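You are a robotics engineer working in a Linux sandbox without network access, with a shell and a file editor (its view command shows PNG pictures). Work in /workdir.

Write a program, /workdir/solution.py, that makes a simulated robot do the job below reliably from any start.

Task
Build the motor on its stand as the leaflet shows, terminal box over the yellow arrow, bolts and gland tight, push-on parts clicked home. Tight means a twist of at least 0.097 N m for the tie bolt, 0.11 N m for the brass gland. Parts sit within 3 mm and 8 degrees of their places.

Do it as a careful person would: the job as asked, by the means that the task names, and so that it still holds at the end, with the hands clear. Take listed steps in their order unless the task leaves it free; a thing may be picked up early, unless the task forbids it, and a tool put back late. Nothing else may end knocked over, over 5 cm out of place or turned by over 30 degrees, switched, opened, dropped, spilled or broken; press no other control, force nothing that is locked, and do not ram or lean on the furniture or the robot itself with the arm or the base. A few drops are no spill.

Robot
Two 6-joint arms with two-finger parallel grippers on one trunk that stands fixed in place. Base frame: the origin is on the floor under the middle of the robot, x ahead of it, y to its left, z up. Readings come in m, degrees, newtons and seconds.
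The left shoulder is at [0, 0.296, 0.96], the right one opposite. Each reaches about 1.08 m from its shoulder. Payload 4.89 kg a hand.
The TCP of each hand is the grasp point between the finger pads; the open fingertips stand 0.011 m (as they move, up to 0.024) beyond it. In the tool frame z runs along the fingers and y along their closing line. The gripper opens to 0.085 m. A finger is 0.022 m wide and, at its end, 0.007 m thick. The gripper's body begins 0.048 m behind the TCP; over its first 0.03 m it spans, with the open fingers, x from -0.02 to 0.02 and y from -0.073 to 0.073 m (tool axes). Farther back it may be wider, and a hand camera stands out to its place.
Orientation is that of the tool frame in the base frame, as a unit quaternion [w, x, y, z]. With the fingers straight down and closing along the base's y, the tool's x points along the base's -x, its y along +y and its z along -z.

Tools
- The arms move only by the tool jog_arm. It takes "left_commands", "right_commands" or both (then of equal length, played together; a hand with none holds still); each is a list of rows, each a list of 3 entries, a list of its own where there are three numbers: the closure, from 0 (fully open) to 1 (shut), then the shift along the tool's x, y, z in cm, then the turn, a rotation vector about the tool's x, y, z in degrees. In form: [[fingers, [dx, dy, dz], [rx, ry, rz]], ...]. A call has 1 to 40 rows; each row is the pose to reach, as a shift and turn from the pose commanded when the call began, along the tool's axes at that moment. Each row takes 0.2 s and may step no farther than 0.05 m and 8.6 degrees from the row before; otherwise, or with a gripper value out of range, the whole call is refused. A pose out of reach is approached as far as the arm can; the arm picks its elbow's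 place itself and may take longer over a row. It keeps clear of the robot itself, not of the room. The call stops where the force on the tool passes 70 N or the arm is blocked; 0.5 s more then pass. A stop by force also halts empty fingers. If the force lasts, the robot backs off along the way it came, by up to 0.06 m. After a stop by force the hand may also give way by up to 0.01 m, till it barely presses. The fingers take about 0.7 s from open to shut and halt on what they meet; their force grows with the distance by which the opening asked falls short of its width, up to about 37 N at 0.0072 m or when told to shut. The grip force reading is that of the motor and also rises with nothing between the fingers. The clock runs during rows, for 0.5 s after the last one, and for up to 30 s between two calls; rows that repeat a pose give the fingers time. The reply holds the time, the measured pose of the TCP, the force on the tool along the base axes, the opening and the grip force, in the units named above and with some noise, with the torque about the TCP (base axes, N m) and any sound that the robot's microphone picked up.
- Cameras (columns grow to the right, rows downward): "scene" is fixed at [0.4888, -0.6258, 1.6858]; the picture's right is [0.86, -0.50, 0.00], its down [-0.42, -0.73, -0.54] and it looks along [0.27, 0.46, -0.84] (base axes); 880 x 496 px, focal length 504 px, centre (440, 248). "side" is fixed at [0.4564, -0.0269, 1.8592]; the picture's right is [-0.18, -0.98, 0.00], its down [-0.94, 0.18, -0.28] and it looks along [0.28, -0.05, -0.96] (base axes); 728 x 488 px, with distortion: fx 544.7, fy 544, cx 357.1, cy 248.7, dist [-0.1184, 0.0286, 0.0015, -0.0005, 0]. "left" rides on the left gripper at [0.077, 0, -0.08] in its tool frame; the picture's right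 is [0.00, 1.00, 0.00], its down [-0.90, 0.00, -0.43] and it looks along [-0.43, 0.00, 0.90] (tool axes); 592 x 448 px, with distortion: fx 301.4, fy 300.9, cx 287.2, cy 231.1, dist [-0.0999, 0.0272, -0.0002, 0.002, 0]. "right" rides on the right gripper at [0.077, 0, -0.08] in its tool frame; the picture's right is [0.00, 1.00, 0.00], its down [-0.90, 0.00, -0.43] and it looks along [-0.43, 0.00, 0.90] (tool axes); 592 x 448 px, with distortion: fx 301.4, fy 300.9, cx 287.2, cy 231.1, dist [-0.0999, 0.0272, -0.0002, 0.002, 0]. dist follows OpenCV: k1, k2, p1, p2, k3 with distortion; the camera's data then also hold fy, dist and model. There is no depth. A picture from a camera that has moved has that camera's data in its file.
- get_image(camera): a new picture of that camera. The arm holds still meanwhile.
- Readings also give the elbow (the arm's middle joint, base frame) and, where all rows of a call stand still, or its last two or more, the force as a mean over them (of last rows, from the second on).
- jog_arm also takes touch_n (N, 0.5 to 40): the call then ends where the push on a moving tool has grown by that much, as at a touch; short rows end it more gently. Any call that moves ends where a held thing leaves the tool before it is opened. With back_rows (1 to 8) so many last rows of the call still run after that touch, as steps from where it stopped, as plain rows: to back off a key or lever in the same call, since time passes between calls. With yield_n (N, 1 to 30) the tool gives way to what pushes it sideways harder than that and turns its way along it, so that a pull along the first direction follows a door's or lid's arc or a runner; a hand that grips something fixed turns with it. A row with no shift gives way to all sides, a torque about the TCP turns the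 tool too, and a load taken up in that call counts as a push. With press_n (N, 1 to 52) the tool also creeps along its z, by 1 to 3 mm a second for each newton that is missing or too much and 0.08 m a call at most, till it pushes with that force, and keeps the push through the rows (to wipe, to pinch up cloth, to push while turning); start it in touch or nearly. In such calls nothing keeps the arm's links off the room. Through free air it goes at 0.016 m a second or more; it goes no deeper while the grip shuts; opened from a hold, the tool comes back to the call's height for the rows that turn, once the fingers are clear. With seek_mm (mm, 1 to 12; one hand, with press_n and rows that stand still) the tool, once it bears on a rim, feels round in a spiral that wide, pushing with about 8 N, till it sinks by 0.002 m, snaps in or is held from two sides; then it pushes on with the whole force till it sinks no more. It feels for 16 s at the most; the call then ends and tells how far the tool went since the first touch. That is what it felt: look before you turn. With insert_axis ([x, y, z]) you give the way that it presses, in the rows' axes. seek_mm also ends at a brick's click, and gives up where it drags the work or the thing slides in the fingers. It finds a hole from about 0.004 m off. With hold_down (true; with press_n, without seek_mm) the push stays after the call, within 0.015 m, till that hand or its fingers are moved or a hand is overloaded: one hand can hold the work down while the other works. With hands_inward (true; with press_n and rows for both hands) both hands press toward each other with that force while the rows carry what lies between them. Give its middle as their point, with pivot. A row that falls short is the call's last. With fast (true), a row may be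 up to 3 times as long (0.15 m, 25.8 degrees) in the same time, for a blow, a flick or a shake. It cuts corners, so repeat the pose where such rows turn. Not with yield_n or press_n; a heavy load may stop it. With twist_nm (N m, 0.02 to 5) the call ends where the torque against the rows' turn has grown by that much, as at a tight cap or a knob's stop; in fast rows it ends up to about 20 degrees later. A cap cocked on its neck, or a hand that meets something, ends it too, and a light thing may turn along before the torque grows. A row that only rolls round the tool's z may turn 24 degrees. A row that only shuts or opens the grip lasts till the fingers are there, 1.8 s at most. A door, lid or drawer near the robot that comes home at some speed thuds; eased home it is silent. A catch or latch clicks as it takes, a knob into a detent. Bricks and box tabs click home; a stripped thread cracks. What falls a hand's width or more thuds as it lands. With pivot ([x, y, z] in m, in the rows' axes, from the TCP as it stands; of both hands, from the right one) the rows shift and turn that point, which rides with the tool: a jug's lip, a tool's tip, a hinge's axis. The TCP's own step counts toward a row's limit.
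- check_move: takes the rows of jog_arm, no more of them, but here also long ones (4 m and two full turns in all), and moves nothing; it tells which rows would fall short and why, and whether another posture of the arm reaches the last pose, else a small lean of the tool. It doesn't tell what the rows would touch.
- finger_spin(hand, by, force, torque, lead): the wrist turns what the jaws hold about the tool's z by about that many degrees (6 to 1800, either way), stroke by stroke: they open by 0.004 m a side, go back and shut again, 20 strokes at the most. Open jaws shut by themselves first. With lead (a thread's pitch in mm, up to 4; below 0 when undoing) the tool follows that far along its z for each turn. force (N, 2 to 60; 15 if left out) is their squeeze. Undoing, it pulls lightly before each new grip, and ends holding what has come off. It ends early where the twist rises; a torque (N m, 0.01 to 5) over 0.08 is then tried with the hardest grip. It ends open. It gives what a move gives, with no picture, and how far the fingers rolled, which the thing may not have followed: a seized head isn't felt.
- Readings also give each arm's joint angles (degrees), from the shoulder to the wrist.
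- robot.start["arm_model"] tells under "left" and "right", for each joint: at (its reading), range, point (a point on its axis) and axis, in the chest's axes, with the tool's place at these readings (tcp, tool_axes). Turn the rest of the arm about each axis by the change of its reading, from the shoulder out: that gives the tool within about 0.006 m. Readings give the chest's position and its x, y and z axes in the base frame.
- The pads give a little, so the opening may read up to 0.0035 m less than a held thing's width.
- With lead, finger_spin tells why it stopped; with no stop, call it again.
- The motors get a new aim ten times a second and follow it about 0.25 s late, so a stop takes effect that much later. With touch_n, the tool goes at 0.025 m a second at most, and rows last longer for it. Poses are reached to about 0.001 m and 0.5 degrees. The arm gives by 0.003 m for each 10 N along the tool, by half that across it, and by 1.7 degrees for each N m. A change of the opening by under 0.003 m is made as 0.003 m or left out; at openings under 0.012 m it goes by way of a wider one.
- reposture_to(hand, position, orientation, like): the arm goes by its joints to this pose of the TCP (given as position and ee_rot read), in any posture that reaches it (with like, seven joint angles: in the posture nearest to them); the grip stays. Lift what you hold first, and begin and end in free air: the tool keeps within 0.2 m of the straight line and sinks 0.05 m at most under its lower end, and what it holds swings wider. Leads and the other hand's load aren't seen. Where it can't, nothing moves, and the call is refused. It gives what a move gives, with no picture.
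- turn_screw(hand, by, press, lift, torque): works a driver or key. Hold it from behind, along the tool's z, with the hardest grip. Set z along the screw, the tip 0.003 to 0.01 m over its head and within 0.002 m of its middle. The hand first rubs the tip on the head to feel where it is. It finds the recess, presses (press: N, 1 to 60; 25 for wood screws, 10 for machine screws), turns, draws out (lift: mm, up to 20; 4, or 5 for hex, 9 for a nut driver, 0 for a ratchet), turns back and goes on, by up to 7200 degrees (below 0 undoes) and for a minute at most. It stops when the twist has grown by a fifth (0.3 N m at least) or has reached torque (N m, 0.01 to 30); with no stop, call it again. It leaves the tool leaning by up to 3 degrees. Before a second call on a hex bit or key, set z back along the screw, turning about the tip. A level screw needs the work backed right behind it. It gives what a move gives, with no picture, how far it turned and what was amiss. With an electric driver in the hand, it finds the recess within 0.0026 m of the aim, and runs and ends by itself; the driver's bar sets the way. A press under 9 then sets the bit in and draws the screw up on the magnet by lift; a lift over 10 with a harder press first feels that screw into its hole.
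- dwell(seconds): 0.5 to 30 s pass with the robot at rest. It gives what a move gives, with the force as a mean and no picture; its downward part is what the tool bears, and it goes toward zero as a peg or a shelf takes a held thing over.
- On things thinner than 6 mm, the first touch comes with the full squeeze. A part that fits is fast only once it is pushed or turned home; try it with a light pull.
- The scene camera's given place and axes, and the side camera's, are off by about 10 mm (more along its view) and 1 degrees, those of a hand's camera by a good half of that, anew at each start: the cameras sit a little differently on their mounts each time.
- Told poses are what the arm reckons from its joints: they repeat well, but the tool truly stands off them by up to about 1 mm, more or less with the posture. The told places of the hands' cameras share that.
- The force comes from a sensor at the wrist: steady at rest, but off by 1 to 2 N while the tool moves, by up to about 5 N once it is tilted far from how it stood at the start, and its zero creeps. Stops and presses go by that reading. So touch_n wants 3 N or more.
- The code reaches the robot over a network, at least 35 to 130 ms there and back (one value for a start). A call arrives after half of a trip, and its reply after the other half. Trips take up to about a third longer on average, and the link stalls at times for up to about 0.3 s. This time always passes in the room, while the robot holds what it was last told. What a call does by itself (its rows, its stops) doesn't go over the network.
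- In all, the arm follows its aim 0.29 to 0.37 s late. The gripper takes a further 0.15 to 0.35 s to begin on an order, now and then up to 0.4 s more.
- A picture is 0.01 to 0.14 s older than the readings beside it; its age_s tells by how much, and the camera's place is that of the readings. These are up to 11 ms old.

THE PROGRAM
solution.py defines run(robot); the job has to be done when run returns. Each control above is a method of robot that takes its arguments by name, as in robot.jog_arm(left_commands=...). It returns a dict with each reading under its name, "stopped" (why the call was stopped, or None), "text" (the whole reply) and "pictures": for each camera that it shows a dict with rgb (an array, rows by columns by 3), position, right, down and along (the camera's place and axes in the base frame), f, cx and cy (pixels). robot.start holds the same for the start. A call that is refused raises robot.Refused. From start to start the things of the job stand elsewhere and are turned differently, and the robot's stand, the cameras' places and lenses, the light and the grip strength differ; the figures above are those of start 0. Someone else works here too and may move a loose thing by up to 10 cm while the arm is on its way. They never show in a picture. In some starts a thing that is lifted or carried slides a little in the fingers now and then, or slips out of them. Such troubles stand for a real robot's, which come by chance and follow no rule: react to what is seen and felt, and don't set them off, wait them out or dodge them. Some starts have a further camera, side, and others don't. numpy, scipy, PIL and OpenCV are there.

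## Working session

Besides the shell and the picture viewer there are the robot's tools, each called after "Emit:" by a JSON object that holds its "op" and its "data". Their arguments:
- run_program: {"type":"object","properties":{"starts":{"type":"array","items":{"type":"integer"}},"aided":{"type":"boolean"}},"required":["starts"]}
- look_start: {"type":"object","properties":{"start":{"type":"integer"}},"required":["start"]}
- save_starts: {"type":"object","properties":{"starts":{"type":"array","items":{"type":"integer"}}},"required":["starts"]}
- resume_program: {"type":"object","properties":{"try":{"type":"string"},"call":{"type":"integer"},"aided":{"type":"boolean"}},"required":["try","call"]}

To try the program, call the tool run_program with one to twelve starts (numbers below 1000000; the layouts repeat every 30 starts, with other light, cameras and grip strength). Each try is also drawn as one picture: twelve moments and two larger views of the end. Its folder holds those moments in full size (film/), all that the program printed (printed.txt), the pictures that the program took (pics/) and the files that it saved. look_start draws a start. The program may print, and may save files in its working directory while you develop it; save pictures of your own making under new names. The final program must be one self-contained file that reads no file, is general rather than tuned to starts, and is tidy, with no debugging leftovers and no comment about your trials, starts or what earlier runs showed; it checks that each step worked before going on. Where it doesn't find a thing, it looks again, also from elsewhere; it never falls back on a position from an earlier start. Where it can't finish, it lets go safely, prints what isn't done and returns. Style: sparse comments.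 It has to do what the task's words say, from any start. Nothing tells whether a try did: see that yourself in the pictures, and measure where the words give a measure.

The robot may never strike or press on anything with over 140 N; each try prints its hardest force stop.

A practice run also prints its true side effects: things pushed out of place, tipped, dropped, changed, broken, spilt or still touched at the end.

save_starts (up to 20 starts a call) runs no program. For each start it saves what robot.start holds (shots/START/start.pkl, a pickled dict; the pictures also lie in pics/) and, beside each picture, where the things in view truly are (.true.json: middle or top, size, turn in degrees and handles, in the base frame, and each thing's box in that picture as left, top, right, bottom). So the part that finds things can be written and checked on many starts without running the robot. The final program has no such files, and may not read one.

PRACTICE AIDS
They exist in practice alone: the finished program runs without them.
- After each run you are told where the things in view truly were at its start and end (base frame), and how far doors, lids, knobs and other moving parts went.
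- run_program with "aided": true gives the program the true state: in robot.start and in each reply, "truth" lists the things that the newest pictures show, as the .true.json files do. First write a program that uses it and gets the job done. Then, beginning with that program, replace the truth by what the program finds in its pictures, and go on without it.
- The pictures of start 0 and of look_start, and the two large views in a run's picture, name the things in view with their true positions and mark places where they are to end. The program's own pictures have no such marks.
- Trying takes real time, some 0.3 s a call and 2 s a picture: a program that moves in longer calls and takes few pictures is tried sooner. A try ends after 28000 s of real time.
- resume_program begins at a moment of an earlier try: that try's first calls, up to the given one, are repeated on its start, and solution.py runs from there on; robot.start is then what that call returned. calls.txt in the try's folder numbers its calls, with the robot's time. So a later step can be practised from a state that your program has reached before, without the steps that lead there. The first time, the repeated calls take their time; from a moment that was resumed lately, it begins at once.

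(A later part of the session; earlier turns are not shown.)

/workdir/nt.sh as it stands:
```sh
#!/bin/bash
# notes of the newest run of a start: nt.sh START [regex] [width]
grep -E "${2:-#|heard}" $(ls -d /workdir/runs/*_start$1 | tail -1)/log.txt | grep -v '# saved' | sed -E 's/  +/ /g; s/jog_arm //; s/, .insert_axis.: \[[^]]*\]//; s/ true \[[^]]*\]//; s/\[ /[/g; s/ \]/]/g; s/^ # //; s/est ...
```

```bash
cd /workdir; cat src/00_head.py src/10_solids.py src/20_parts.py
```

```text
"""Builds the small motor on its stand in the order of the leaflet."""
import collections
import functools
import itertools
import operator

import cv2
import numpy as np
from scipy.optimize import least_squares
from scipy.spatial.transform import Rotation

MM = 0.001
X, Y, Z = np.eye(3)
first = operator.itemgetter(0)


class Trouble(Exception):
    """A step did not go as planned."""


# ---------------------------------------------------------------- poses

def turn(axis, degrees):
    return cv2.Rodrigues(np.asarray(axis, float) * np.radians(degrees))[0]


def frame(position=(0, 0, 0), rotation=None):
    pose = np.eye(4)
    pose[:3, 3] = position
    if rotation is not None:
        pose[:3, :3] = rotation
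    return pose


def inverse(pose):
    return frame(-pose[:3, :3].T @ pose[:3, 3], pose[:3, :3].T)


def carry(pose, points):
    return np.asarray(points) @ pose[:3, :3].T + pose[:3, 3]


def shifted(pose, by):
    return frame(pose[:3, 3] + by, pose[:3, :3])


def nudged(pose, step, pivot):
    """The pose turned by the rotation vector step[3:] about pivot and moved by step[:3]."""
    rotation = cv2.Rodrigues(np.array(step[3:], float))[0]
    return frame(pivot + step[:3] - rotation @ pivot, rotation) @ pose


def swung(pose, axis, degrees, pivot):
    return nudged(pose, np.r_[0, 0, 0, np.radians(degrees) * unit(axis)], pivot)


def rotvec(rotation):
    return Rotation.from_matrix(rotation).as_rotvec()


def between(a, b, share):
    rotation = cv2.Rodrigues(share * rotvec(b[:3, :3] @ a[:3, :3].T))[0] @ a[:3, :3]
    return frame(a[:3, 3] + share * (b[:3, 3] - a[:3, 3]), rotation)


def apart(a, b):
    """Distance and angle (degrees) between two poses."""
    return norm(a[:3, 3] - b[:3, 3]), np.degrees(norm(rotvec(a[:3, :3].T @ b[:3, :3])))


def norm(v):
    return np.linalg.norm(v, axis=-1)


def unit(v):
    v = np.asarray(v, float)
    return v / np.maximum(norm(v), 1e-12)[..., None]


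def angle(a, b):
    return np.degrees(np.arccos(np.clip(unit(a) @ unit(b), -1, 1)))


def heading(v):
    return np.degrees(np.arctan2(v[1], v[0]))


def wrapped(degrees, period=360):
    return (degrees + period / 2) % period - period / 2


def polar(radius, degrees):
    return radius * np.array([np.cos(np.radians(degrees)), np.sin(np.radians(degrees))])


# ---------------------------------------------------------------- solids (given in mm)

SKIN = 0.4 * MM
# Brightness, red and blue as logarithms against the bench top's colour, then how much each of them varies.
PAINTS = {
    'bench': (-0.05, 0, 0, 0.25, 0.05, 0.05), 'grey': (0.15, 0.16, 0.16, 0.22, 0.04, 0.04),
    'iron': (-0.1, 0.23, 0.09, 0.3, 0.04, 0.04), 'steel': (0, 0.13, 0.13, 0.5, 0.07, 0.07),
    'white': (0.5, 0.19, 0.11, 0.17, 0.045, 0.05), 'dark': (-0.65, 0.17, 0.16, 0.25, 0.05, 0.06),
    'blue': (-0.2, -0.1, 0.42, 0.5, 0.22, 0.13), 'green': (-0.05, -0.38, -0.22, 0.3, 0.1, 0.07),
    'red': (0, 0.8, 0.02, 0.3, 0.2, 0.1), 'orange': (0.1, 0.6, -0.33, 0.3, 0.15, 0.14),
    'brass': (0.25, 0.24, -0.22, 0.35, 0.07, 0.13),
}
PAINT_NAMES, PAINT_TABLE = list(PAINTS), np.array(list(PAINTS.values()))


def segment(a, b):
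    """Points and tangents along a straight edge, each standing for about 2 mm of it."""
    a, b = np.array(a, float), np.array(b, float)
    count = max(1, round(norm(b - a) / 2))
    points = a + (np.arange(count)[:, None] + 0.5) / count * (b - a)
    return np.hstack([points * MM, np.tile(unit(b - a), (count, 1))])


def outline(corners, z):
    return np.vstack([segment((*a, z), (*b, z)) for a, b in zip(corners, np.roll(corners, -1, 0))])


def circle(radius, z, at=(0, 0)):
    a = np.linspace(0, 2 * np.pi, max(12, round(np.pi * radius)), endpoint=False)
    c, s = np.cos(a), np.sin(a)
    return np.c_[(at[0] + radius * c) * MM, (at[1] + radius * s) * MM, 0 * a + z * MM, -s, c, 0 * a]


def rectangle(x0, x1, y0, y1):
    return np.array([(x0, y0), (x1, y0), (x1, y1), (x0, y1)], float)


def hexagon(flats, at=(0, 0)):
    return np.array([polar(flats / np.sqrt(3), 60 * k) for k in range(6)]) + at


def turned(corners, degrees):
    return np.asarray(corners, float) @ turn(Z, degrees)[:2, :2].T


def slab(start, step, low, high):
    step = np.where(np.abs(step) < 1e-9, 1e-9, step)
    a, b = (low - start) / step, (high - start) / step
    return np.maximum(np.minimum(a, b), 0), np.minimum(np.maximum(a, b), 1)


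def corner_distance(side, end):
    return np.hypot(np.maximum(side, 0), np.maximum(end, 0)) + np.minimum(np.maximum(side, end), 0)


class Round:
    """A cylinder or tube along z. Of its edges, 't' is the top, 'b' the bottom, 'i' the bore, 's' the sides."""

    def __init__(self, radius, z0, z1, bore=0, at=(0, 0), edges='tbis', paint='steel'):
        self.radius, self.z0, self.z1, self.bore = radius * MM, z0 * MM, z1 * MM, bore * MM
        self.at, self.paint = np.array(at) * MM, paint
        rims = (('t', radius, z1), ('b', radius, z0), ('i', bore, z1))
        self.lines = [circle(r, z, at) for key, r, z in rims if key in edges and r]
        self.side = segment((0, 0, z0), (0, 0, z1)) if 's' in edges else None
        self.hull = np.array([(*(polar(radius, a) + at), z) for a in range(0, 360, 15) for z in (z0, z1)]) * MM

    def contours(self, eye):
        towards = eye[:2] - self.at
        if self.side is None or norm(towards) < 1.05 * self.radius:
            return []
        half = np.degrees(np.arccos(self.radius / norm(towards)))
        return [self.side + np.r_[self.at + polar(self.radius, heading(towards) + sign * half), 0, 0, 0, 0]
                for sign in (-1, 1)]

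    def distance(self, points):
        rho = np.hypot(points[..., 0] - self.at[0], points[..., 1] - self.at[1])
        side = np.maximum(rho - self.radius, self.bore - rho) if self.bore else rho - self.radius
        return corner_distance(side, np.maximum(self.z0 - points[..., 2], points[..., 2] - self.z1))

    def hides(self, eye, points):
        step, start = points - eye, eye[:2] - self.at
        a = step[:, 0] ** 2 + step[:, 1] ** 2 + 1e-12
        middle = -(step[:, :2] @ start) / a

        def half(radius):
            return np.sqrt(np.maximum(middle ** 2 - (start @ start - radius ** 2) / a, 0))

        enter, leave = slab(eye[2], step[:, 2], self.z0 + SKIN, self.z1 - SKIN)
        outer = half(self.radius - SKIN)
        enter, leave = np.maximum(enter, middle - outer), np.minimum(leave, middle + outer)
        if not self.bore:
            return enter < leave
        inner = half(self.bore + SKIN)
        return (enter < leave) & ((enter < middle - inner) | (leave > middle + inner))

    def surface(self, spacing):
        """Points with outward normals."""
        rows = []
        heights = np.linspace(self.z0, self.z1, int((self.z1 - self.z0) / spacing) + 2)
        radii = np.linspace(self.bore, self.radius, int((self.radius - self.bore) / spacing) + 2)
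        rings = [(self.radius, z, 1, 0) for z in heights]
        rings += [(r, z, 0, up) for r in (radii[1:] + radii[:-1]) / 2 for z, up in ((self.z0, -1), (self.z1, 1))]
        for r, z, out, up in rings:
            a = np.linspace(0, 2 * np.pi, max(6, int(2 * np.pi * r / spacing)), endpoint=False)
            c, s = np.cos(a), np.sin(a)
            rows.append(np.c_[self.at[0] + r * c, self.at[1] + r * s, 0 * a + z, out * c, out * s, 0 * a + up])
        return np.vstack(rows)


class Prism:
    """A convex outline (anticlockwise) raised along z; edges as for Round."""

    def __init__(self, corners, z0, z1, edges='tbs', paint='steel'):
        corners = np.array(corners, float)
        self.corners, self.z0, self.z1, self.paint = corners * MM, z0 * MM, z1 * MM, paint
        along = unit(np.roll(corners, -1, 0) - corners)
        self.normals = np.c_[along[:, 1], -along[:, 0]]
        self.offsets = (self.normals * self.corners).sum(1)
        self.hull = np.array([(*corner, z) for corner in corners for z in (z0, z1)]) * MM
        self.lines = [outline(corners, z) for key, z in (('t', z1), ('b', z0)) if key in edges]
        if 's' in edges:
            self.lines += [segment((*c, z0), (*c, z1)) for c in corners]

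    def contours(self, eye):
        return []

    def distance(self, points):
        side = (points[..., :2] @ self.normals.T - self.offsets).max(-1)
        return corner_distance(side, np.maximum(self.z0 - points[..., 2], points[..., 2] - self.z1))

    def hides(self, eye, points):
        step = points - eye
        enter, leave = slab(eye[2], step[:, 2], self.z0 + SKIN, self.z1 - SKIN)
        a, b = slab(self.normals @ eye[:2], step[:, :2] @ self.normals.T, -10.0, self.offsets - SKIN)
        return np.maximum(enter, a.max(1)) < np.minimum(leave, b.min(1))

    def surface(self, spacing):
        rows = []
        heights = np.linspace(self.z0, self.z1, int((self.z1 - self.z0) / spacing) + 2)
        for a, b, normal in zip(self.corners, np.roll(self.corners, -1, 0), self.normals):
            line = np.linspace(a, b, int(norm(b - a) / spacing) + 1, endpoint=False)
            rows += [np.c_[line, np.tile((z, *normal, 0), (len(line), 1))] for z in heights]
        low, high = self.corners.min(0), self.corners.max(0)
        grid = np.meshgrid(*(np.linspace(a, b, int((b - a) / spacing) + 3)[1:-1] for a, b in zip(low, high)))
        grid = np.dstack(grid).reshape(-1, 2)
        grid = grid[(grid @ self.normals.T < self.offsets).all(1)]
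        rows += [np.c_[grid, np.tile((z, 0, 0, up), (len(grid), 1))] for z, up in ((self.z0, -1), (self.z1, 1))]
        return np.vstack(rows)


class Shape:
    """Solids and further visible lines of one rigid thing."""

    def __init__(self, solids, lines=(), spacing=4 * MM):
        self.solids = solids
        self.lines = [line for solid in solids for line in solid.lines] + list(lines)
        skins = [solid.surface(spacing) for solid in solids]
        paints = np.concatenate([[PAINT_NAMES.index(solid.paint)] * len(skin) for solid, skin in zip(solids, skins)])
        skin = np.vstack(skins)
        outside = self.distance(skin[:, :3] + 0.5 * MM * skin[:, 3:]) > -0.1 * MM
        self.points, self.normals, self.paints = skin[outside, :3], skin[outside, 3:], paints[outside]
        self.middle = (self.points.min(0) + self.points.max(0)) / 2
        self.reach = norm(self.points - self.middle).max()

    def dense(self):
        return np.vstack([solid.surface(1.3 * MM)[:, :3] for solid in self.solids])

    def distance(self, points):
        return np.min([solid.distance(points) for solid in self.solids], 0)

    def hides(self, eye, points):
        return np.any([solid.hides(eye, points) for solid in self.solids], 0)

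    def edges(self, eye):
        return self.lines + [line for solid in self.solids for line in solid.contours(eye)]


# ---------------------------------------------------------------- the parts, each upright with its foot at z = 0

QUARTERS = (0, 90, 180, 270)
EARS = [polar(50, 45 + a) for a in QUARTERS]
BOX, BOSS, CUP = (0, -80), (40, -80), (-74, 0)
RACK = [(91, 34.5 - 48 * k) for k in range(4)]
PEGS = {'bearing': (-94, 112), 'second bearing': (-94, 52), 'washer': (-94, -8), 'seal': (-94, -63), 'collar': (35, 30)}
HOLDER = (75, 105)


def stator_shape():
    fins = [a + b for a in QUARTERS for b in (-28, -17, -5.6, 5.6, 17, 28)]
    comb = [(38, -21), (47.5, -25.5), (53.5, -6), (53.5, 6), (47.5, 25.5), (38, 21)]
    rim = np.vstack([circle(43, 80), circle(39.6, 80)])
    rim = rim[np.abs(wrapped(np.degrees(np.arctan2(rim[:, 1], rim[:, 0])) - 45, 90)) > 6]
    lines = [rim, np.vstack([segment((*polar(44, a), 77), (*polar(53.5, a), 77)) for a in fins])]
    lines += [circle(32.5, 76), outline(rectangle(-16.5, 16.5, -12, 12) + BOX, 48)]
    solids = [Round(43, 0, 80, 39.6, edges='', paint='blue'), Round(39.6, 10, 66, 23, edges='', paint='dark'),
              Round(33, 66, 76, 26, edges='', paint='orange'),
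              Prism(rectangle(-22, 22, -18, 18) + BOX, 0, 43, paint='blue'),
              Prism(rectangle(-18.5, 18.5, -14.5, 14.5) + BOX, 43, 48, edges='t', paint='blue'),
              Prism(rectangle(-12, 12, -63, -53), 0, 36, edges='', paint='blue'),
              Round(11.5, 0, 49, 8.3, BOSS, paint='blue'), Round(17.3, 2, 33.5, 15.5, CUP, paint='dark')]
    solids += [Prism(turned(comb, a), 3, 77, edges='', paint='blue') for a in QUARTERS]
    return Shape(solids, lines)


def shield_shape():
    ear = [(38, -14), (58, -6), (58, 6), (38, 14)]
    edge = [(43, -13), (58, -6), (58, 6), (43, 13)] + [polar(45, a) for a in (30, 45, 60)]
    solids = [Round(45, 0, 12, edges='', paint='blue'), Round(21, 12, 25.5, 6.5, edges='tis', paint='blue')]
    solids += [Prism(turned(ear, 45 + a), 0, 12, edges='', paint='blue') for a in QUARTERS]
    lines = [outline(np.vstack([turned(edge, 45 + a) for a in QUARTERS]), 12)]
    return Shape(solids, lines + [circle(3.5, 12, at) for at in EARS])


def fan_shape():
    blades = [Prism(turned(rectangle(12, 41, -0.7, 0.7), 40 * k), 2, 14, edges='', paint='white') for k in range(9)]
    return Shape([Round(42, 0, 2, edges='t', paint='white'), Round(12, 2, 27, 5.8, edges='tis', paint='white')] + blades)


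def ring_shape(radius, height, bore, paint):
    return Shape([Round(radius, 0, height, bore, paint=paint)], (), 2.5 * MM)


SHAPES = {
    'stand': Shape(
        [Prism(rectangle(-74.5, 74.5, -74.5, 74.5), 0, 10, edges='t', paint='iron'),
         Prism([(0, -74), (12, -60.5), (-12, -60.5)], 9.5, 10.2, edges='t', paint='brass'),
         Round(58, 10, 35, 25, edges='tis', paint='iron')]
        + [Round(3.2, 35, 42, at=(x, 0), edges='s') for x in (-50, 50)]
        + [Round(5, 10, 14, at=(x, y), edges='t') for x in (-65, 65) for y in (-65, 65)], (), 8 * MM),
    'tray': Shape(
        [Prism(rectangle(-128, 120, -150, 147), 0, 10, edges='t', paint='grey'), Round(20, 10, 55, 6, HOLDER),
         Prism(rectangle(79, 103, -128, 48), 10, 50)]
        + [Round(6, 10, 22, at=at, edges='') for at in PEGS.values()],
        [circle(4.2, 50, at) for at in RACK], 8 * MM),
    'flange': Shape(
        [Round(60, 0, 8, edges='t', paint='blue'), Round(21, 8, 20, 16.5, edges='tis', paint='blue'),
         Round(39.5, 8, 12, 36.5, edges='ti', paint='blue')]
        + [Round(5.1, 8, 16.6, 3, at, edges='ts', paint='blue') for at in EARS],
        [circle(4, 8, polar(50, a)) for a in QUARTERS] + [circle(8, 12.6)]),
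    'bearing': Shape([Round(16, 0, 10, 13.5), Round(13.5, 0, 10, 8.3, edges='i', paint='red'),
                      Round(8.3, 0, 10, 5.9, edges='i')], (), 2.5 * MM),
    'stator': stator_shape(),
    'rotor': Shape([Round(4, 0, 20, edges='bs'), Round(5, 20, 47, edges='s'), Round(20.5, 47, 96.5, edges='tb'),
                    Round(22, 51, 93), Round(7, 96.5, 110, edges='ts'), Round(5, 110, 175, edges='ts')]),
    'washer': ring_shape(15, 4, 6, 'dark'),
    'shield': shield_shape(),
    'bolt': Shape([Round(2.6, 0, 85, edges='bs'), Prism(hexagon(12.8), 85, 99)], (), 3 * MM),
    'capacitor': Shape([Round(15, 0, 36, edges='tbs', paint='white'), Round(15, 36, 48, edges='ts', paint='dark'),
                        Round(15, 48, 56, edges='ts', paint='white')]),
    'block': Shape([Prism(rectangle(-16, 16, -11, 11), 0, 34, paint='orange')]
                   + [Round(2.5, 33.5, 34.3, at=(x, y), edges='t', paint='brass') for x in (-10, 0, 10) for y in (-5, 5)],
                   (), 3 * MM),
    'gland': Shape([Round(7.2, 0, 9, edges='bs', paint='brass'), Prism(hexagon(20), 9, 21, paint='brass'),
                    Round(8.8, 21, 27, edges='ts', paint='brass'), Round(5.2, 27, 31, edges='t', paint='brass')], (), 2.5 * MM),
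    'lid': Shape([Prism(rectangle(-22, 22, -18, 18), 0, 22, paint='dark')], [outline(rectangle(-19, 19, -15, 15), 0)], 3 * MM),
    'seal': ring_shape(11, 8, 6, 'green'),
    'fan': fan_shape(),
    'collar': ring_shape(9.3, 8, 5.8, 'red'),
    'cowl': Shape([Round(61, 0, 66, edges='tbs', paint='blue'), Round(56, 66, 71.5, edges='t', paint='blue'),
                   Round(16.6, 71.5, 87, edges='ts', paint='blue')], [circle(r, 71.5) for r in (32, 34.5, 48.7)], 6 * MM),
}

# The turn about its axis after which a thing is the same again (0: round), and the ways in which it may lie.
UP, OVER, SIDE, END = np.eye(3), turn(X, 180), turn(X, 90), turn(Y, 90)
PERIODS = {'stand': 360, 'tray': 360, 'stator': 360, 'flange': 90, 'shield': 90, 'block': 180, 'lid': 180,
           'gland': 60, 'bolt': 60}
RESTS = {'rotor': (UP, SIDE), 'bolt': (SIDE,), 'capacitor': (UP, SIDE, OVER), 'gland': (UP, SIDE),
         'block': (UP, SIDE, END, OVER), 'lid': (UP, SIDE, END), 'seal': (UP, SIDE), 'collar': (UP, SIDE)}
RINGS = ('bearing', 'washer', 'seal', 'collar')
LEVEL = ('stand', 'tray', 'stator', 'flange', 'shield', 'cowl')
# The solid by which each kind is best spotted.
CORES = {kind: shape.solids[{'stator': 2, 'bearing': 1, 'rotor': 2, 'gland': 1, 'bolt': 1}.get(kind, 0)] for kind, shape in SHAPES.items()}
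CORES['capacitor'] = Round(15, 0, 56, paint='white')
```

```bash
cd /workdir; cat src/60_plan.py src/70_cell.py
```

```text
# ---------------------------------------------------------------- room for the hand

FINE = 1 * MM
MARGINS = (1, 3, 6, 10)
TIP_COSTS, BODY_COSTS = (np.inf, 4, 1.2, 0.3), (np.inf, 30, 3, 0.6)
STEEPEST = 53


class Thing:
    def __init__(self, name, pose, lost=False):
        self.name, self.kind, self.pose, self.lost = name, name.split()[-1], pose, lost
        self.shape, self.seen_by, self.loose = SHAPES[self.kind], None, name not in ('tray', 'stand')

    @property
    def middle(self):
        return carry(self.pose, self.shape.middle)


class Relief:
    """The height of all that stands on the bench, widened by each of the margins."""

    def __init__(self, ground, things):
        heights = ground.copy()
        for shape, pose in things:
            points = carry(pose, shape.dense).astype(np.float32)
            np.maximum.at(heights, cell_of(points, FINE, heights.shape), points[:, 2])
        self.bare, self.levels = heights, []
        for margin, grow in zip(MARGINS, np.diff(MARGINS, prepend=0)):
            heights = cv2.dilate(heights, disc(grow))
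            self.levels.append(heights + (0.6 + 0.25 * margin) * MM)
        self.coarse = cv2.dilate(heights[::10, ::10], disc(1))
        self.far = cv2.dilate(self.coarse, disc(5))

    def crowding(self, tools, opening):
        """For each tool pose, a cost that grows as the hand comes nearer to anything."""
        total, tools = np.zeros(len(tools)), tools.astype(np.float32)
        for points, costs in zip(hand_points(round(opening / MM)), (TIP_COSTS, BODY_COSTS)):
            world = points @ tools[:, :3, :3].transpose(0, 2, 1) + tools[:, None, :3, 3]
            owner, index = np.nonzero(world[..., 2] < self.coarse[cell_of(world, 10 * FINE, self.coarse.shape)] + 4 * MM)
            world, cost = world[owner, index], np.zeros(len(tools))
            for level, value in zip(self.levels[::-1], costs[::-1]):
                hit = world[:, 2] < level[cell_of(world, FINE, level.shape)]
                owner, world = owner[hit], world[hit]
                cost[owner] = value
            total += cost
        return total

    def depth(self, points, wide=False):
        """How far the lowest of the points lies under the heights round it."""
        level = self.far if wide else self.coarse
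        return (level[cell_of(points, 10 * FINE, level.shape)] - points[..., 2]).max(-1)


# ---------------------------------------------------------------- grasps

def handles(kind):
    """Places for the pads (mm): point, closing line, width, how far the fingertips pass the point, cost."""
    def across(width, *spots, lines=(90,), cost=0):
        return [((0, 0, z), (*polar(1, a), 0), width, bite, cost + extra) for z, bite, extra in spots for a in lines]

    def endwise(height, *bites):
        return [((0, 0, height / 2), (0, 0, sign), height, bite, 1 + (5 - bite) / 1.5) for sign in (-1, 1) for bite in bites]

    return {
        'flange': across(42, (15, 4, 0), (16, 2.5, 2), lines=range(0, 90, 15)),
        'bearing': across(32, (7, 4, 0), (7.5, 2.5, 1)),
        'stator': [((*polar(radius, a), z), (*polar(sign, a), 0), width + slack, 6, cost + extra + abs(wrapped(a + 90)) / 45)
                   for radius, width, angles, cost in ((36.5, 33.5, QUARTERS, 0), (31.4, 23.7, range(45, 360, 90), 2))
                   for a in angles for sign in (-1, 1) for z, slack, extra in ((57, 0, 0), (62, 2.5, 6))],
        'rotor': across(10, (150, 12, 0)) + across(44, (80, 10, 2), (86, 6, 3)),
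        'washer': across(30, (2.5, 2.5, 0), (2.5, 0.8, 2)),
        'shield': across(42, (20, 5, 0), (21, 3, 2), lines=range(0, 90, 15)),
        'bolt': across(13, (92, 6, 0), (94, 3, 2), lines=(30,)) + across(15, (92, 4, 8), lines=(0,)),
        'capacitor': across(30, (46, 8, 0), (50, 4, 1), (30, 8, 1)),
        'block': across(22, (29, 3, 1), (24, 5, 0), (17, 6, 0), (7, 4, 1)) + endwise(34, 5, -4)
        + across(32, (29, 3, 1), (24, 5, 0), (17, 6, 0), lines=(0,), cost=0.3),
        'gland': across(20, (15, 4, 0), (17, 2, 1), lines=(30,)) + across(23, (15, 4, 2), (17, 2, 3), lines=(0,))
        + endwise(31, 3, -1.5),
        'lid': across(36, (19, 2, 2), (16, 3, 1), (11, 5, 0), (6, 3, 1), (3, 2, 2)) + endwise(22, 5)
        + [((0, y, z), X, 44, bite, cost + abs(y) / 8) for y in (-9, 0, 9)
           for z, bite, cost in ((19, 2, 2), (16, 3, 1), (11, 5, 0), (4, 2, 2))],
        'seal': across(22, (5, 3.5, 0), (5.5, 2, 1)),
        'fan': across(24, (21, 5, 0), (23, 3, 1)),
        'collar': across(18.6, (5, 3.5, 0), (5.5, 2, 1)),
        'cowl': across(33.2, (80, 6, 0), (82, 4, 1)),
    }[kind]


GAPS = ((8 * MM, 0), (4 * MM, 1.5), (2 * MM, 5))


@functools.cache
def grasps(kind):
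    """Tool poses in the part's frame, with the width, the gap to leave on each side and a cost for each."""
    shape, rows = SHAPES[kind], []
    leans = (8, 15, 22, 30, 37) + (() if kind in LEVEL else (45, 52, 60, 75, 90, 105, 120, 135, 150, 165))
    slides = (0, -7, 7) if kind in ('gland', 'block') else (0,)
    for (point, line, width, bite, cost), slide in itertools.product(handles(kind), slides):
        for lean in (0, 180) + leans + tuple(-a for a in leans):
            along = turn(line, lean) @ (X if abs(line[2]) else -Z)
            tip = (point + bite * along + slide * np.cross(line, along)) * MM
            tool = frame(tip - tip_depth(width * MM) * along, np.c_[np.cross(line, along), line, along])
            for gap, extra in GAPS:
                near = [shape.distance(carry(tool, points)).min()
                        for opening in (width + 2, width + 2 * gap / MM) for points in hand_points(round(opening))]
                if min(near[::2]) > 0.4 * MM and min(near[1::2]) > 4 * MM:
                    rows.append((tool, width * MM, gap, cost + extra + abs(slide) / 2))
    return [np.array(column) for column in zip(*rows)]


def alike(kind, pose):
    """The poses that cannot be told from this one."""
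    period = PERIODS.get(kind, 0)
    if not period and abs(pose[2, 2]) < 0.99:
        pose = pose @ frame(rotation=turn(Z, heading(pose[2, :2])))
    return np.array([pose @ frame(rotation=turn(Z, a)) for a in range(0, 360, period or 15)])


class Stop:
    """A pose of a part, with the cheapest way for each hand to hold it there by each grasp.
    With a guide, the part goes into or over that thing for the last `depth` of its way down.
    With skews, wide open fingers may also come that many degrees askew and turn the part as they shut."""

    def __init__(self, kind, pose, relief, hands, cost=0, guide=None, depth=0, holds=None, skews=()):
        self.cost, self.guide, self.depth, square = cost, guide, depth, alike(kind, pose)
        self.poses = np.vstack([square] + [alike(kind, swung(pose, Z, a, centre_of(kind, pose))) for a in skews])
        self.holds, self.widths, self.gaps, extra = holds or grasps(kind)
        tools = self.poses[:, None] @ self.holds
        lean, tilt = angle(tools[..., :3, 2], -Z), np.abs(90 - angle(tools[..., :3, 1], Z))
        own = np.where((lean < STEEPEST) & (tilt < 35), (lean / 16) ** 2 + (tilt / 10) ** 2 + extra, np.inf)
        own[len(square):] += np.where(self.gaps == GAPS[0][0], 12, np.inf)
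        if kind == 'rotor' and pose[2, 2] < 0.9:
            own[:, self.widths < 0.02] = np.inf  # a lying rotor would swing down from a grip on its shaft
        body = carry(pose, SHAPES[kind].points)
        rise = max(relief.depth(body), 0) + 20 * MM
        costs, possible = np.full((len(hands), *own.shape), np.inf), np.isfinite(own)
        for hand, strain in zip(hands, costs):
            strain[possible] = hand.strain(tools[possible], relief, rise)
        possible = np.isfinite(costs.min(0))
        for width, gap in set(zip(self.widths, self.gaps)):
            chosen = possible & (self.widths == width) & (self.gaps == gap)
            own[chosen] += np.maximum(*(relief.crowding(tools[chosen], opening) for opening in (width, width + 2 * gap)))
        costs += own
        # Grasps that differ in the gap alone are the same hold, so each takes the best gap of its kin.
        kin = np.unique(self.holds.round(6), axis=0, return_inverse=True)[1].ravel()
        self.choices = [[min((costs[h, k, g], k, g) for g in np.flatnonzero(kin == hold) for k in [costs[h, :, g].argmin()])
                         for hold in range(kin.max() + 1)] for h in range(len(hands))]
        self.costs = np.array(self.choices)[..., 0]

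    def way(self, hand, hold):
        """The part's pose, the tool's pose, the width and the gap."""
        _, k, g = self.choices[hand][hold]
        return self.poses[k], self.poses[k] @ self.holds[g], self.widths[g], self.gaps[g]


def first_move(start, goals, rests):
    """The cheapest chain of carries from start to one of the goals: its cost, and its first hand, hold and stop."""
    stops = goals + rests
    onward = np.array([stop.cost if stop in goals else np.inf for stop in stops])
    costs, extra = np.array([stop.costs for stop in stops]), np.array([stop.cost for stop in stops])
    for _ in range(3):
        cheapest = (costs + onward[:, None, None]).min(0)
        onward = np.minimum(onward, (costs + cheapest).min((1, 2)) + extra)
    total = costs + onward[:, None, None] + start.costs
    index, hand, hold = np.unravel_index(total.argmin(), total.shape)
    return total.min(), hand, hold, stops[index]


# ---------------------------------------------------------------- what is where on the bench

# Each hand's viewpoints (x, y, yaw, pitch): a first round, and a second one for what the first has missed.
ROUNDS = (((0.8, 0.54, -70, 0), (0.78, 0.4, 0, 0), (0.76, 0.12, -10, 0), (0.8, 0.02, 70, 0), (0.9, 0.12, 135, 12), (0.93, 0.4, 160, 15)),
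          ((0.88, 0.58, 60, 8), (0.9, 0.28, 0, 10), (0.86, 0, -30, 10), (0.62, 0, -20, 0), (0.62, 0.26, 20, 0), (0.64, 0.55, 0, 0)))
FREE_STANDING = ('flange', 'cowl', 'stator', 'shield', 'fan', 'block', 'lid', 'gland', 'capacitor', 'rotor')
BOLTS = ('first bolt', 'second bolt', 'third bolt', 'fourth bolt')
SURE = 0.65


class Bench:
    def __init__(self, robot):
        self.hands = [Hand(robot, name) for name in ('left', 'right')]
        self.things = {}
        self.ground = np.full(2 * np.array(GRID.shape[:2]), BENCH + 0.19, np.float32)
        self.support = np.full(GRID.shape[:2], BENCH)
        self.outline = None

    def known(self, *without):
        left_out = (*without, *(hand.load for hand in self.hands))
        return [thing for thing in self.things.values() if thing not in left_out and not thing.lost]

    def scenery(self, *without):
        return [(thing.shape, thing.pose) for thing in self.known(*without)]

    def relief(self, *without):
        return Relief(self.ground, self.scenery(*without))

    def park(self, hand):
        aside = frame((0.45, 0.62 * hand.side, 1.03), DOWN)
        if apart(hand.pose, aside)[0] > 0.02:
            hand.travel(aside, self.relief())

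    def travel(self, hand, goal, opening=None, land=True):
        """Moves one hand, with the other one out of the way."""
        self.park(self.hands[hand is self.hands[0]])
        hand.travel(goal, self.relief(), opening, land)

    def look_at(self, hand, point, rotation, distance, slant, opening=None):
        """A picture of the point from that distance, along a line slanted that many degrees from the tool's z."""
        eye = point - distance * rotation @ turn(Y, -slant) @ Z
        self.travel(hand, hand.within_reach(frame(eye - rotation @ hand.mount[:3, 3], rotation)), opening, land=False)
        return hand.look()

    def overview(self, viewpoints):
        views = []
        for hand in self.hands:
            for x, y, yaw, pitch in viewpoints:
                goal = frame((x, y * hand.side, 1.03), turn(Y, -pitch) @ turn(Z, yaw * hand.side) @ DOWN)
                self.travel(hand, goal, WIDE, land=False)
                views.append(hand.look())
        return views

    def survey(self):
        views = self.overview(ROUNDS[0])
        for hand in self.hands:
            own = [view for view in views if view.hand is hand]
            calibrate(hand, own)
            hand.colours = colour_table(own)
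        outline, backdrop = bench_map(views)
        self.outline = outline & ~backdrop
        for name in ('tray', 'stand'):
            self.things[name] = thing = Thing(name, np.eye(4), lost=True)
            if not self.search(thing, views, self.outline):
                views += self.overview(ROUNDS[1])
                if not self.search(thing, views, self.outline):
                    raise Trouble(f'the {name} is not to be found')
            inside = carry(inverse(thing.pose), np.dstack([GRID, self.support + 5 * MM]))
            self.support[thing.shape.solids[0].distance(inside) < 0] = BENCH + 10 * MM
        tray = self.things['tray'].pose
        for name, at in PEGS.items():
            self.things[name] = Thing(name, tray @ frame(np.r_[at, 22] * MM))
        for name, at in zip(BOLTS, RACK):
            self.things[name] = Thing(name, tray @ frame(np.r_[at, 10] * MM))
        for name in FREE_STANDING:
            self.things[name] = Thing(name, self.things['stand'].pose, lost=True)
        if not self.search_lost(views, self.outline):
            self.search_lost(views + self.overview(ROUNDS[1]), self.outline)
        slope = cv2.distanceTransform(backdrop.astype(np.uint8), cv2.DIST_L2, 3) * CELL * 2
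        self.ground = (BENCH + backdrop * np.minimum(0.05 + slope, 0.29)).astype(np.float32).repeat(2, 0).repeat(2, 1)

    def search(self, thing, views, allowed):
        others = self.scenery(thing)
        for view in views:
            draw_ground(view, others, self.outline)
        rating, pose = find(thing.kind, views, others, allowed, self.support)
        note('search', thing, pose, rating, views=views)
        if rating > SURE:
            thing.pose, thing.lost, thing.seen_by = tidied(thing.kind, pose, self.support), False, None
        return not thing.lost

    def search_lost(self, views, allowed):
        return all([self.search(thing, views, allowed) for thing in self.things.values() if thing.lost])

    def confirm(self, thing, views):
        """Fits a loose thing near where it was. Returns whether it is still there."""
        others = self.scenery(thing)
        for view in views:
            draw_ground(view, others, self.outline)
        rating, pose = explain(thing.kind, [thing.pose], views, others, self.support, 5)
        note('confirm', thing, pose, rating, views=views)
        thing.lost = rating < SURE
        if not thing.lost:
            # Heights are known better than they are seen.
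            drop = (centre_of(thing.kind, pose) - centre_of(thing.kind, thing.pose))[2]
            pose = tidied(thing.kind, shifted(pose, -drop * Z * (abs(drop) < 3.5 * MM)), self.support)
            thing.pose = fit(thing.shape, pose, views, (2, 2, 0, 0, 0, 2), others)[0]
            note('tidied', thing, thing.pose)
        return not thing.lost

    def inspect(self, thing, hand, tool, opening):
        """Looks at a loose thing from near by, before that hand takes it."""
        point = np.r_[thing.middle[:2], max(tool[2, 3], thing.middle[2] + 0.02)]
        views = [self.look_at(hand, point, tool[:3, :3], distance, slant, opening) for distance, slant in ((0.19, 3), (0.17, 31))]
        while self.confirm(thing, views):
            if thing.kind != 'block' or screw_contrast(thing.pose, views) > 0 or thing.pose[2, 2] < -0.7 or len(views) > 4:
                thing.seen_by = hand.name
                return
            views.append(self.look_at(hand, point, turn(Z, heading(thing.pose[:3, 2]) + 180) @ DOWN, 0.185, 36))

    def recover(self, thing):
        """Finds a thing that has fallen or was moved: round its last place, and then all over the bench."""
        place = np.r_[thing.middle[:2], BENCH]
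        hand = min(self.hands, key=lambda hand: norm(hand.shoulder - place))
        views = [self.look_at(hand, place, turn(Y, -pitch) @ turn(Z, yaw) @ DOWN, 0.335, 15, WIDE)
                 for yaw, pitch in ((-120, 10), (0, 0), (120, 10))]
        for other in self.known():
            if other.loose and norm(other.middle[:2] - place[:2]) < 0.1:
                self.confirm(other, views)
        self.search_lost(views, self.outline & (norm(GRID - place[:2]) < 0.2))
        for viewpoints in ROUNDS:
            if any(other.lost for other in self.things.values()):
                views += self.overview(viewpoints)
                self.search_lost(views, self.outline)
        if thing.lost:
            raise Trouble(f'the {thing.name} is not to be found')
```

```bash
cd /workdir; cat src/75_carry.py dev/log.py
```

```text
# ---------------------------------------------------------------- carrying things

RELAY_COST, LOOK_COST = 8, 3


class Carrier(Bench):
    def free_places(self, thing, relief):
        """Level spots with room all round and off the stand: a good one for both arms, and one for each."""
        flat = np.abs(relief.bare[::2, ::2] - self.support) < 2 * MM
        flat &= self.outline & (norm(GRID - self.things['stand'].pose[:2, 3]) > 0.135)
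        room = cv2.distanceTransform(flat.astype(np.uint8), cv2.DIST_L2, 5) * CELL
        even = cv2.dilate(self.support, disc(1)) == cv2.erode(self.support, disc(1))
        size = np.ptp(thing.shape.points, axis=0).max() / 2
        room[cv2.distanceTransform(even.astype(np.uint8), cv2.DIST_L2, 5) * CELL < size + 8 * MM] = -9
        merit = np.minimum(room, size + 0.045) - 0.04 * norm(GRID - thing.middle[:2])
        far = [np.maximum(norm(GRID - hand.shoulder[:2]) - 0.8, 0) for hand in self.hands]
        places = []
        for cost in (np.maximum(*far), *far):
            cell = np.unravel_index(np.argmax(merit - 0.3 * cost), merit.shape)
            if room[cell] > size + 5 * MM and all(norm(GRID[cell] - other) > 0.04 for other in places):
                places.append(GRID[cell])
        return places

    def rests(self, thing, relief, holds=None):
        """Stops where the thing may be put down between two carries."""
        stops, tray = [], self.things['tray']
        stop = functools.partial(Stop, thing.kind, relief=relief, hands=self.hands, cost=RELAY_COST, holds=holds)
        places = self.free_places(thing, relief)
        for rest in RESTS.get(thing.kind, (UP,)):
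            upright = abs(rest[2, 2]) > 0.9
            if upright and thing.kind == 'rotor':
                stops.append(stop(tray.pose @ frame(np.r_[HOLDER, 10] * MM), guide=tray, depth=45 * MM))
                continue
            turns = range(0, max(PERIODS.get(thing.kind, 0), 1), 30) if upright else range(0, 360, 45)
            stops += [stop(resting(thing.shape, turn(Z, a) @ rest, place, self.support)) for place in places for a in turns]
        return stops

    def pickup(self, thing, relief):
        light = thing.kind in ('gland', 'block', 'lid') or thing.kind in RESTS and abs(thing.pose[2, 2]) < 0.5
        return Stop(thing.kind, thing.pose, relief, self.hands, skews=(-18, 18) if light else ())

    def plan(self, thing, goals, *without):
        """The cost of getting the thing to a goal, whether one carry does it, and the first carry."""
        relief = self.relief(thing, *without)
        start, ends = self.pickup(thing, relief), goals(relief)
        start.costs += [[LOOK_COST * (thing.seen_by not in (None, hand.name))] for hand in self.hands]
        cost, index, hold, stop = first_move(start, ends, [])
        if cost > 1.5 * RELAY_COST:
            cost, index, hold, stop = first_move(start, ends, self.rests(thing, relief))
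        return cost, stop in ends, self.hands[index], start.way(index, hold), stop, stop.way(index, hold)

    def move(self, thing, goals, may_clear=True):
        """Carries the thing to one of the goals, putting it down on the way for another grip if need be."""
        for _ in range(14):
            if thing.lost:
                self.recover(thing)
            cost, direct, hand, (pose, tool, width, gap), stop, (end, _, _, end_gap) = self.plan(thing, goals)
            note('plan', thing.name, hand.name, cost, 'lean', round(angle(tool[:3, 2], -Z)), 'width', round(width / MM), gap / MM, end_gap / MM, 'direct' if direct else 'relay', end[:3, 3] / MM)
            if cost == np.inf:
                self.make_room(thing, goals, may_clear)
            elif thing.seen_by != hand.name:
                self.inspect(thing, hand, tool, width + 2 * gap)
            else:
                thing.pose = pose
                self.take(thing, hand, tool, width, gap)
                self.deliver(hand, stop, end, width + 2 * end_gap)
                if direct:
                    return hand
        raise Trouble(f'the {thing.name} could not be got to its place')

    def make_room(self, thing, goals, may_clear):
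        """Moves away the loose neighbour that keeps the hand from taking or placing the thing."""
        spots = np.array([thing.middle, self.things['stand'].middle])[:, :2]
        for other in self.known(thing) if may_clear else ():
            if other.loose and norm(spots - other.middle[:2]).min() < 0.17 and self.plan(thing, goals, other)[0] < np.inf:
                return self.set_aside(other)
        thing.lost = True
        raise Trouble(f'there is no way to move the {thing.name}')

    def set_aside(self, thing, to_come=()):
        def elsewhere(relief):
            return self.rests(thing, Relief(relief.bare, [(thing.shape, thing.pose), *to_come]))

        self.move(thing, elsewhere, may_clear=False)

    def take(self, thing, hand, tool, width, gap):
        """Grips the thing and lifts it."""
        above = shifted(tool, 0.03 * Z)
        self.travel(hand, above, width + 2 * gap)
        hand.settle(above, gap / 5)
        thing.seen_by = None
        blocked = hand.feel(tool, 7, 3 * MM) and apart(hand.pose, tool)[0] > 2.5 * MM
        if not blocked:
            hand.set_fingers(0)
        if blocked or not width - 4.5 * MM < hand.opening < width + 3.5 * MM:
            hand.set_fingers(width + 2 * gap)
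            hand.rise(0.04)
            raise Trouble(f'the fingers did not close on the {thing.name}')
        grip = inverse(hand.pose) @ thing.pose
        grip[1, 3] -= carry(grip, carry(inverse(thing.pose), tool[:3, 3]))[1]
        hand.load, hand.grip, hand.width = thing, grip, hand.opening
        hand.rise(max(self.relief().depth(carry(thing.pose, thing.shape.points)) * (thing.kind in ('bolt', 'rotor')), 0) + 0.025)
        self.check_grip(hand)

    def check_grip(self, hand, view=None):
        """Finds how the load sits in the fingers now. It is trouble if it has turned in them."""
        view, thing = view or hand.look(), hand.load
        rating, pose = held_pose(thing.kind, view, self.scenery())
        turned_by = apart(pose, view.tool @ hand.grip)[1]
        note('grip', thing, pose, rating, 'turned', turned_by, (pose - view.tool @ hand.grip)[:3, 3] / MM, views=[view])
        hand.grip = inverse(view.tool) @ pose
        if turned_by > 12 or rating < 0.45:
            raise Trouble(f'the {thing.name} sits badly in the fingers')

    def deliver(self, hand, stop, pose, opening):
        if stop.guide:
            self.insert(hand, pose, stop.guide, stop.depth)
        else:
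            self.travel(hand, shifted(pose @ inverse(hand.grip), 0.025 * Z))
            self.check_grip(hand)
            self.touch_down(hand, pose)
        self.let_go(hand, opening)

    def touch_down(self, hand, pose):
        tool = pose @ inverse(hand.grip)
        if not hand.jog(leg(hand.pose, shifted(tool, 5 * MM * Z), 5 * MM), touch_n=6):
            hand.feel(shifted(tool, -12 * MM * Z), 3, 0.8 * MM)

    def let_go(self, hand, opening):
        hand.give_up_load()
        hand.set_fingers(opening)
        hand.rise(0.03)

    def unload(self, hand):
        """Puts the load down on a free spot, as nearly level as the grip allows."""
        thing, index = hand.load, self.hands.index(hand)
        thing.pose, relief = hand.pose @ hand.grip, self.relief()
        holds = [np.array([value]) for value in (inverse(hand.grip), hand.width, 6 * MM, 0)]
        stops = [stop for stop in self.rests(thing, relief, holds) if stop.costs[index, 0] < np.inf and not stop.guide]
        if stops:
            pose = min(stops, key=lambda stop: stop.costs[index, 0]).way(index, 0)[0]
        else:
            place = min(self.free_places(thing, relief), key=lambda place: norm(place - hand.shoulder[:2]))
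            pose = resting(thing.shape, thing.pose[:3, :3], place, self.support)
        self.travel(hand, shifted(pose @ inverse(hand.grip), 0.04 * Z))
        self.touch_down(hand, pose)
        self.let_go(hand, hand.width + 12 * MM)

    def aim(self, hand, pose, guide, height):
        """Brings the load that high over its place and sights both. Returns the place as it is seen."""
        tool = shifted(pose @ inverse(hand.grip), height * Z)
        ahead = unit(np.cross(tool[:3, 1], -Z))
        self.travel(hand, hand.within_reach(shifted(tool, 0.01 * Z - 0.07 * ahead)), land=False)
        views = [hand.look()]
        self.travel(hand, tool)
        views.append(hand.look())
        self.check_grip(hand, views[1])
        seen, met, length = fit(guide.shape, guide.pose, views, (1.5, 1.5, 1, 0, 0, 0.7 * (guide.kind in PERIODS)), self.scenery(guide))
        seen[2, 3] = guide.pose[2, 3]
        note('guide', guide, seen, met, length, (seen - guide.pose)[:3, 3] / MM, views=views)
        return seen @ inverse(guide.pose) @ pose

    def insert(self, hand, pose, guide, depth):
        """Lowers the load into or over the guide till it is at the pose."""
        for _ in range(3):
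            place = self.aim(hand, pose, guide, depth + 0.025)
            hand.settle(shifted(place @ inverse(hand.grip), (depth + 7 * MM) * Z))
            if self.sink(hand, pose[2, 3]):
                return
            hand.rise(pose[2, 3] + depth + 0.02 - hand.foot)
        raise Trouble(f'the {hand.load.name} does not go in')

    def sink(self, hand, floor):
        """Presses the load down, feeling for the hole wherever it stops short. Returns whether it got to the floor."""
        hand.feel(shifted(hand.pose, (floor - hand.foot - 1 * MM) * Z), 6, 2 * MM)
        note('felt', (hand.foot - floor) / MM)
        seeks = 0
        while (left := hand.foot - floor) > 1.5 * MM and seeks < 3:
            hand.press(7, int(min(left / MM, 78) / 2.5) + 6)
            note('pressed', (hand.foot - floor) / MM)
            if hand.foot - floor > max(left - 2 * MM, 1.5 * MM):
                self.check_grip(hand)
                if hand.foot - floor > 1.5 * MM:
                    hand.press(14, 5, seek_mm=3 + seeks)
                    note('sought', (hand.foot - floor) / MM)
                    seeks += 1
        return hand.foot - floor < 2.4 * MM


# ---- development aids
import pickle, os, time, sys
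np.set_printoptions(precision=1, suppress=True, linewidth=200)
KINDS={'motor flange':'flange','stator frame':'stator','rear shield':'shield','small rotor':'rotor','sealed bearing':'bearing','preload washer':'washer','shaft seal':'seal','motor capacitor':'capacitor','terminal block':'block','tie bolt':'bolt','brass gland':'gland','terminal box lid':'lid'}
class Spy:
    def __init__(self, robot, calls=0):
        global SPY; SPY = self
        self.__dict__.update(robot=robot, calls=calls, images=0, truth=[], log=open('log.txt', 'w', buffering=1), start=robot.start, Refused=robot.Refused)
    def __getattr__(self, name):
        f = getattr(self.robot, name)
        def call(**k):
            try: r = f(**k)
            except self.Refused as e:
                print('   # REFUSED', name, e, file=self.log); raise
            self.calls += 1
            if r.get('truth') is not None: self.truth = r['truth']
            if name == 'get_image':
                self.images += 1
                print(self.calls, 'image', k['camera'], self.images, file=self.log)
            else:
                h = k.get('hand') or ('right' if 'right_commands' in k else 'left')
                opts = {a: (np.round(b, 2).tolist() if isinstance(b, list) else b) for a, b in k.items() if 'commands' not in a}
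                rows = k.get(h + '_commands')
                extra = [l for l in r['text'].split('\n') if not l.startswith(('t:', 'left_', 'right_', 'chest', 'truth', 'stopped')) and 'joints allow' not in l]
                print(self.calls, f"{r['t']:.0f}s", name, h[0], len(rows) if rows else '', opts or '', 'p', np.array(r[h + '_position']) * 1000, 'F', np.array(r[h + '_force']),
                      f"o {r[h + '_opening'] * 1000:.1f} g {r[h + '_grip_force']:.0f}", (r['stopped'] or '').replace('the force on the tool changed by as much as was asked; the commanded pose now lies on the row\'s line, as far along as the tool got', 'touch').replace('stopped in ', ''), ' | '.join(extra)[:400], file=self.log)
            return r
        return call
    def note(self, *a): print('   #', *a, file=self.log)
def centre(kind, pose):
    return carry(pose, np.array([-0.019, -0.022, 0.04]) if kind == 'stator' else SHAPES[kind].middle)
def versus(spy, kind, pose):
    T = [t for t in spy.truth if KINDS.get(t['name']) == kind]
    if not T: return 'no truth'
    c = centre(kind, pose); t = min(T, key=lambda t: norm(t['centre'] - c))
    return f"est-true {(c - t['centre']) / MM} tilt {angle(pose[:3, 2], Z):.1f}/{t['tilt']} yaw {heading(pose[:3, 0]):.1f}/{t['yaw']} true {np.array(t['centre']) * 1000} {np.array(t['foot_top_z']) * 1000 - 725}"
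def save(spy, bench):
    def plain(v):
        if isinstance(v, Thing): return ('thing', v.name)
        if isinstance(v, Hand): return ('hand', v.name)
        return v
    d = {'calls': spy.calls, 'bench': {k: v for k, v in bench.__dict__.items() if k not in ('hands', 'things')},
         'hands': [{k: plain(v) if k != 'reading' else {a: c for a, c in v.items() if a not in ('pictures', 'truth')} for k, v in h.__dict__.items() if k not in ('robot', 'colours') and not callable(v)} for h in bench.hands],
         'things': {n: {k: plain(v) for k, v in t.__dict__.items() if k != 'shape'} for n, t in bench.things.items()}}
    big = {k: d['bench'].pop(k) for k in list(d['bench']) if isinstance(d['bench'][k], np.ndarray) and d['bench'][k].size > 1000}
    if 'big' not in spy.__dict__:
        spy.big = os.path.abspath('big.npz'); np.savez_compressed(spy.big, **big, **{h.name: h.colours for h in bench.hands})
    d['big'] = spy.big
    pickle.dump(d, open(f'state{spy.calls}.pkl', 'wb'))
    spy.note('saved', spy.calls)
def load(robot, path, cls=None):
    d = pickle.load(open(path, 'rb')); spy = Spy(robot, d['calls']) if robot else None; big = dict(np.load(d['big']))
    if spy: spy.big = d['big']
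    bench = object.__new__(cls or Bench); bench.__dict__.update(d['bench']); bench.things = {}; bench.hands = []
    for n, t in d['things'].items():
        bench.things[n] = o = object.__new__(Thing); o.__dict__.update(t); o.shape = SHAPES[o.kind]
    for h in d['hands']:
        o = object.__new__(Hand); o.__dict__.update(h); o.robot = spy; o.colours = big.pop(o.name); bench.hands.append(o)
    for o in bench.hands + list(bench.things.values()):
        for k, v in o.__dict__.items():
            if isinstance(v, tuple) and len(v) == 2 and isinstance(v[0], str) and v[0] == 'thing': o.__dict__[k] = bench.things[v[1]]
    bench.__dict__.update(big)
    return spy, bench
SPY = BUILDER = None
def note(*a, views=None):
    if SPY is None: return
    a = list(a)
    if views is not None:
        record = dict(tag=a[0], name=a[1].name, kind=a[1].kind, pose=a[2], before=a[1].pose, rest=a[3:], truth=SPY.truth, call=SPY.calls,
                      things={t.name: t.pose for t in BUILDER.known(a[1])}, grips={h.name: h.grip for h in BUILDER.hands if h.load},
                      views=[dict(number=v.number, hand=v.hand.name, mount=v.hand.mount, tool=v.tool, opening=v.opening, held=[p for _, p in v.held]) for v in views])
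        with open('records.pkl', 'ab') as f: pickle.dump(record, f)
        a.append('pics ' + ','.join(str(v.number) for v in views[-3:]))
    if len(a) > 2 and isinstance(a[1], Thing):
        a = [a[0], a[1].name, *a[3:], versus(SPY, a[1].kind, a[2]) if a[2] is not None else 'NONE']
    SPY.note(*[round(float(v), 2) if isinstance(v, (float, np.floating)) else v.name if isinstance(v, Thing) else v for v in a])
    if a[0] == 'DONE': save(SPY, BUILDER)
real_look, real_init, real_run = Hand.look, Bench.__init__, run
def look(self):
    view = real_look(self); view.number = SPY.images
    return view
def init(self, robot):
    global BUILDER; BUILDER = self; real_init(self, robot)
Hand.look, Bench.__init__ = look, init
RESUME = None
def run(robot):
    global STEPS
    cv2.setNumThreads(1)
    t = time.time()
    if RESUME:
        path, done = RESUME
        spy, old = load(robot, path, Builder)
        Builder.survey = lambda self: self.__dict__.update(old.__dict__)
        Hand.__init__ = lambda *a: None
        STEPS = STEPS[done:]
    else:
        spy = Spy(robot)
    try:
        real_run(spy)
    finally:
        spy.note('cpu', round(time.process_time()), 'real', round(time.time() - t))
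```

```bash
cd /workdir; ./nt.sh 11 '# (touch|push|eased)|heard' 220
```

```text
touch lid 87.06
716 2209s l 8 {'press_n': 12} p [739.4 99.7 857.9] F [-2.2 0.3 12.1] o 0.0 g 27 heard: snap
push 12 85.86 True e [0.5 0.1 0.] tilt 0.0/0 yaw 89.8/-90.0 [87. 109.]
push 24 85.66 True e [0.5 0.1 0.] tilt 0.0/0 yaw 89.8/-90.0 [87. 109.]
push 36 85.56 True e [0.5 0.1 0.] tilt 0.0/0 yaw 89.8/-90.0 [87. 109.]
push 46 85.46 True e [0.5 0.1 0.] tilt 0.0/0 yaw 89.8/-90.0 [87. 109.]
eased 86.06
touch seal 143.09
push 12 142.99 False e [0.1 0.1 0.] tilt 0.0/0 yaw -15.2/-74.0 [144. 152.]
push 24 142.89 False e [0.1 0.1 0.] tilt 0.0/0 yaw -15.2/-74.0 [144. 152.]
push 36 142.79 False e [0.1 0.1 0.] tilt 0.0/0 yaw -15.2/-74.0 [144. 152.]
push 46 142.69 False e [0.1 0.1 0.] tilt 0.0/0 yaw -15.2/-74.0 [144. 152.]
eased 143.09
touch fan 151.99
push 12 151.89 False no truth
808 2399s l 8 {'press_n': 24} p [820.5 99.8 928.] F [0.4 -0.4 24.7] o 14.4 g 1 heard: snap
push 24 150.8 True no truth
push 36 150.8 True no truth
push 46 151.0 True no truth
eased 151.09
touch collar 179.29
push 12 178.99 False no truth
847 2469s l 8 {'press_n': 24} p [820.9 99.5 935.7] F [-0.1 -0.3 23.8] o 13.9 g 1 heard: snap
push 24 177.49 True no truth
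push 36 177.39 True no truth
push 46 177.4 True no truth
eased 177.89
touch cowl 126.81
push 12 126.63 False no truth
885 2544s l 8 {'press_n': 24} p [824.3 98.5 963.3] F [-0.8 -2.4 24.5] o 0.0 g 27 heard: snap
push 24 125.53 True no truth
push 36 125.52 True no truth
push 46 125.41 True no truth
eased 125.74
```

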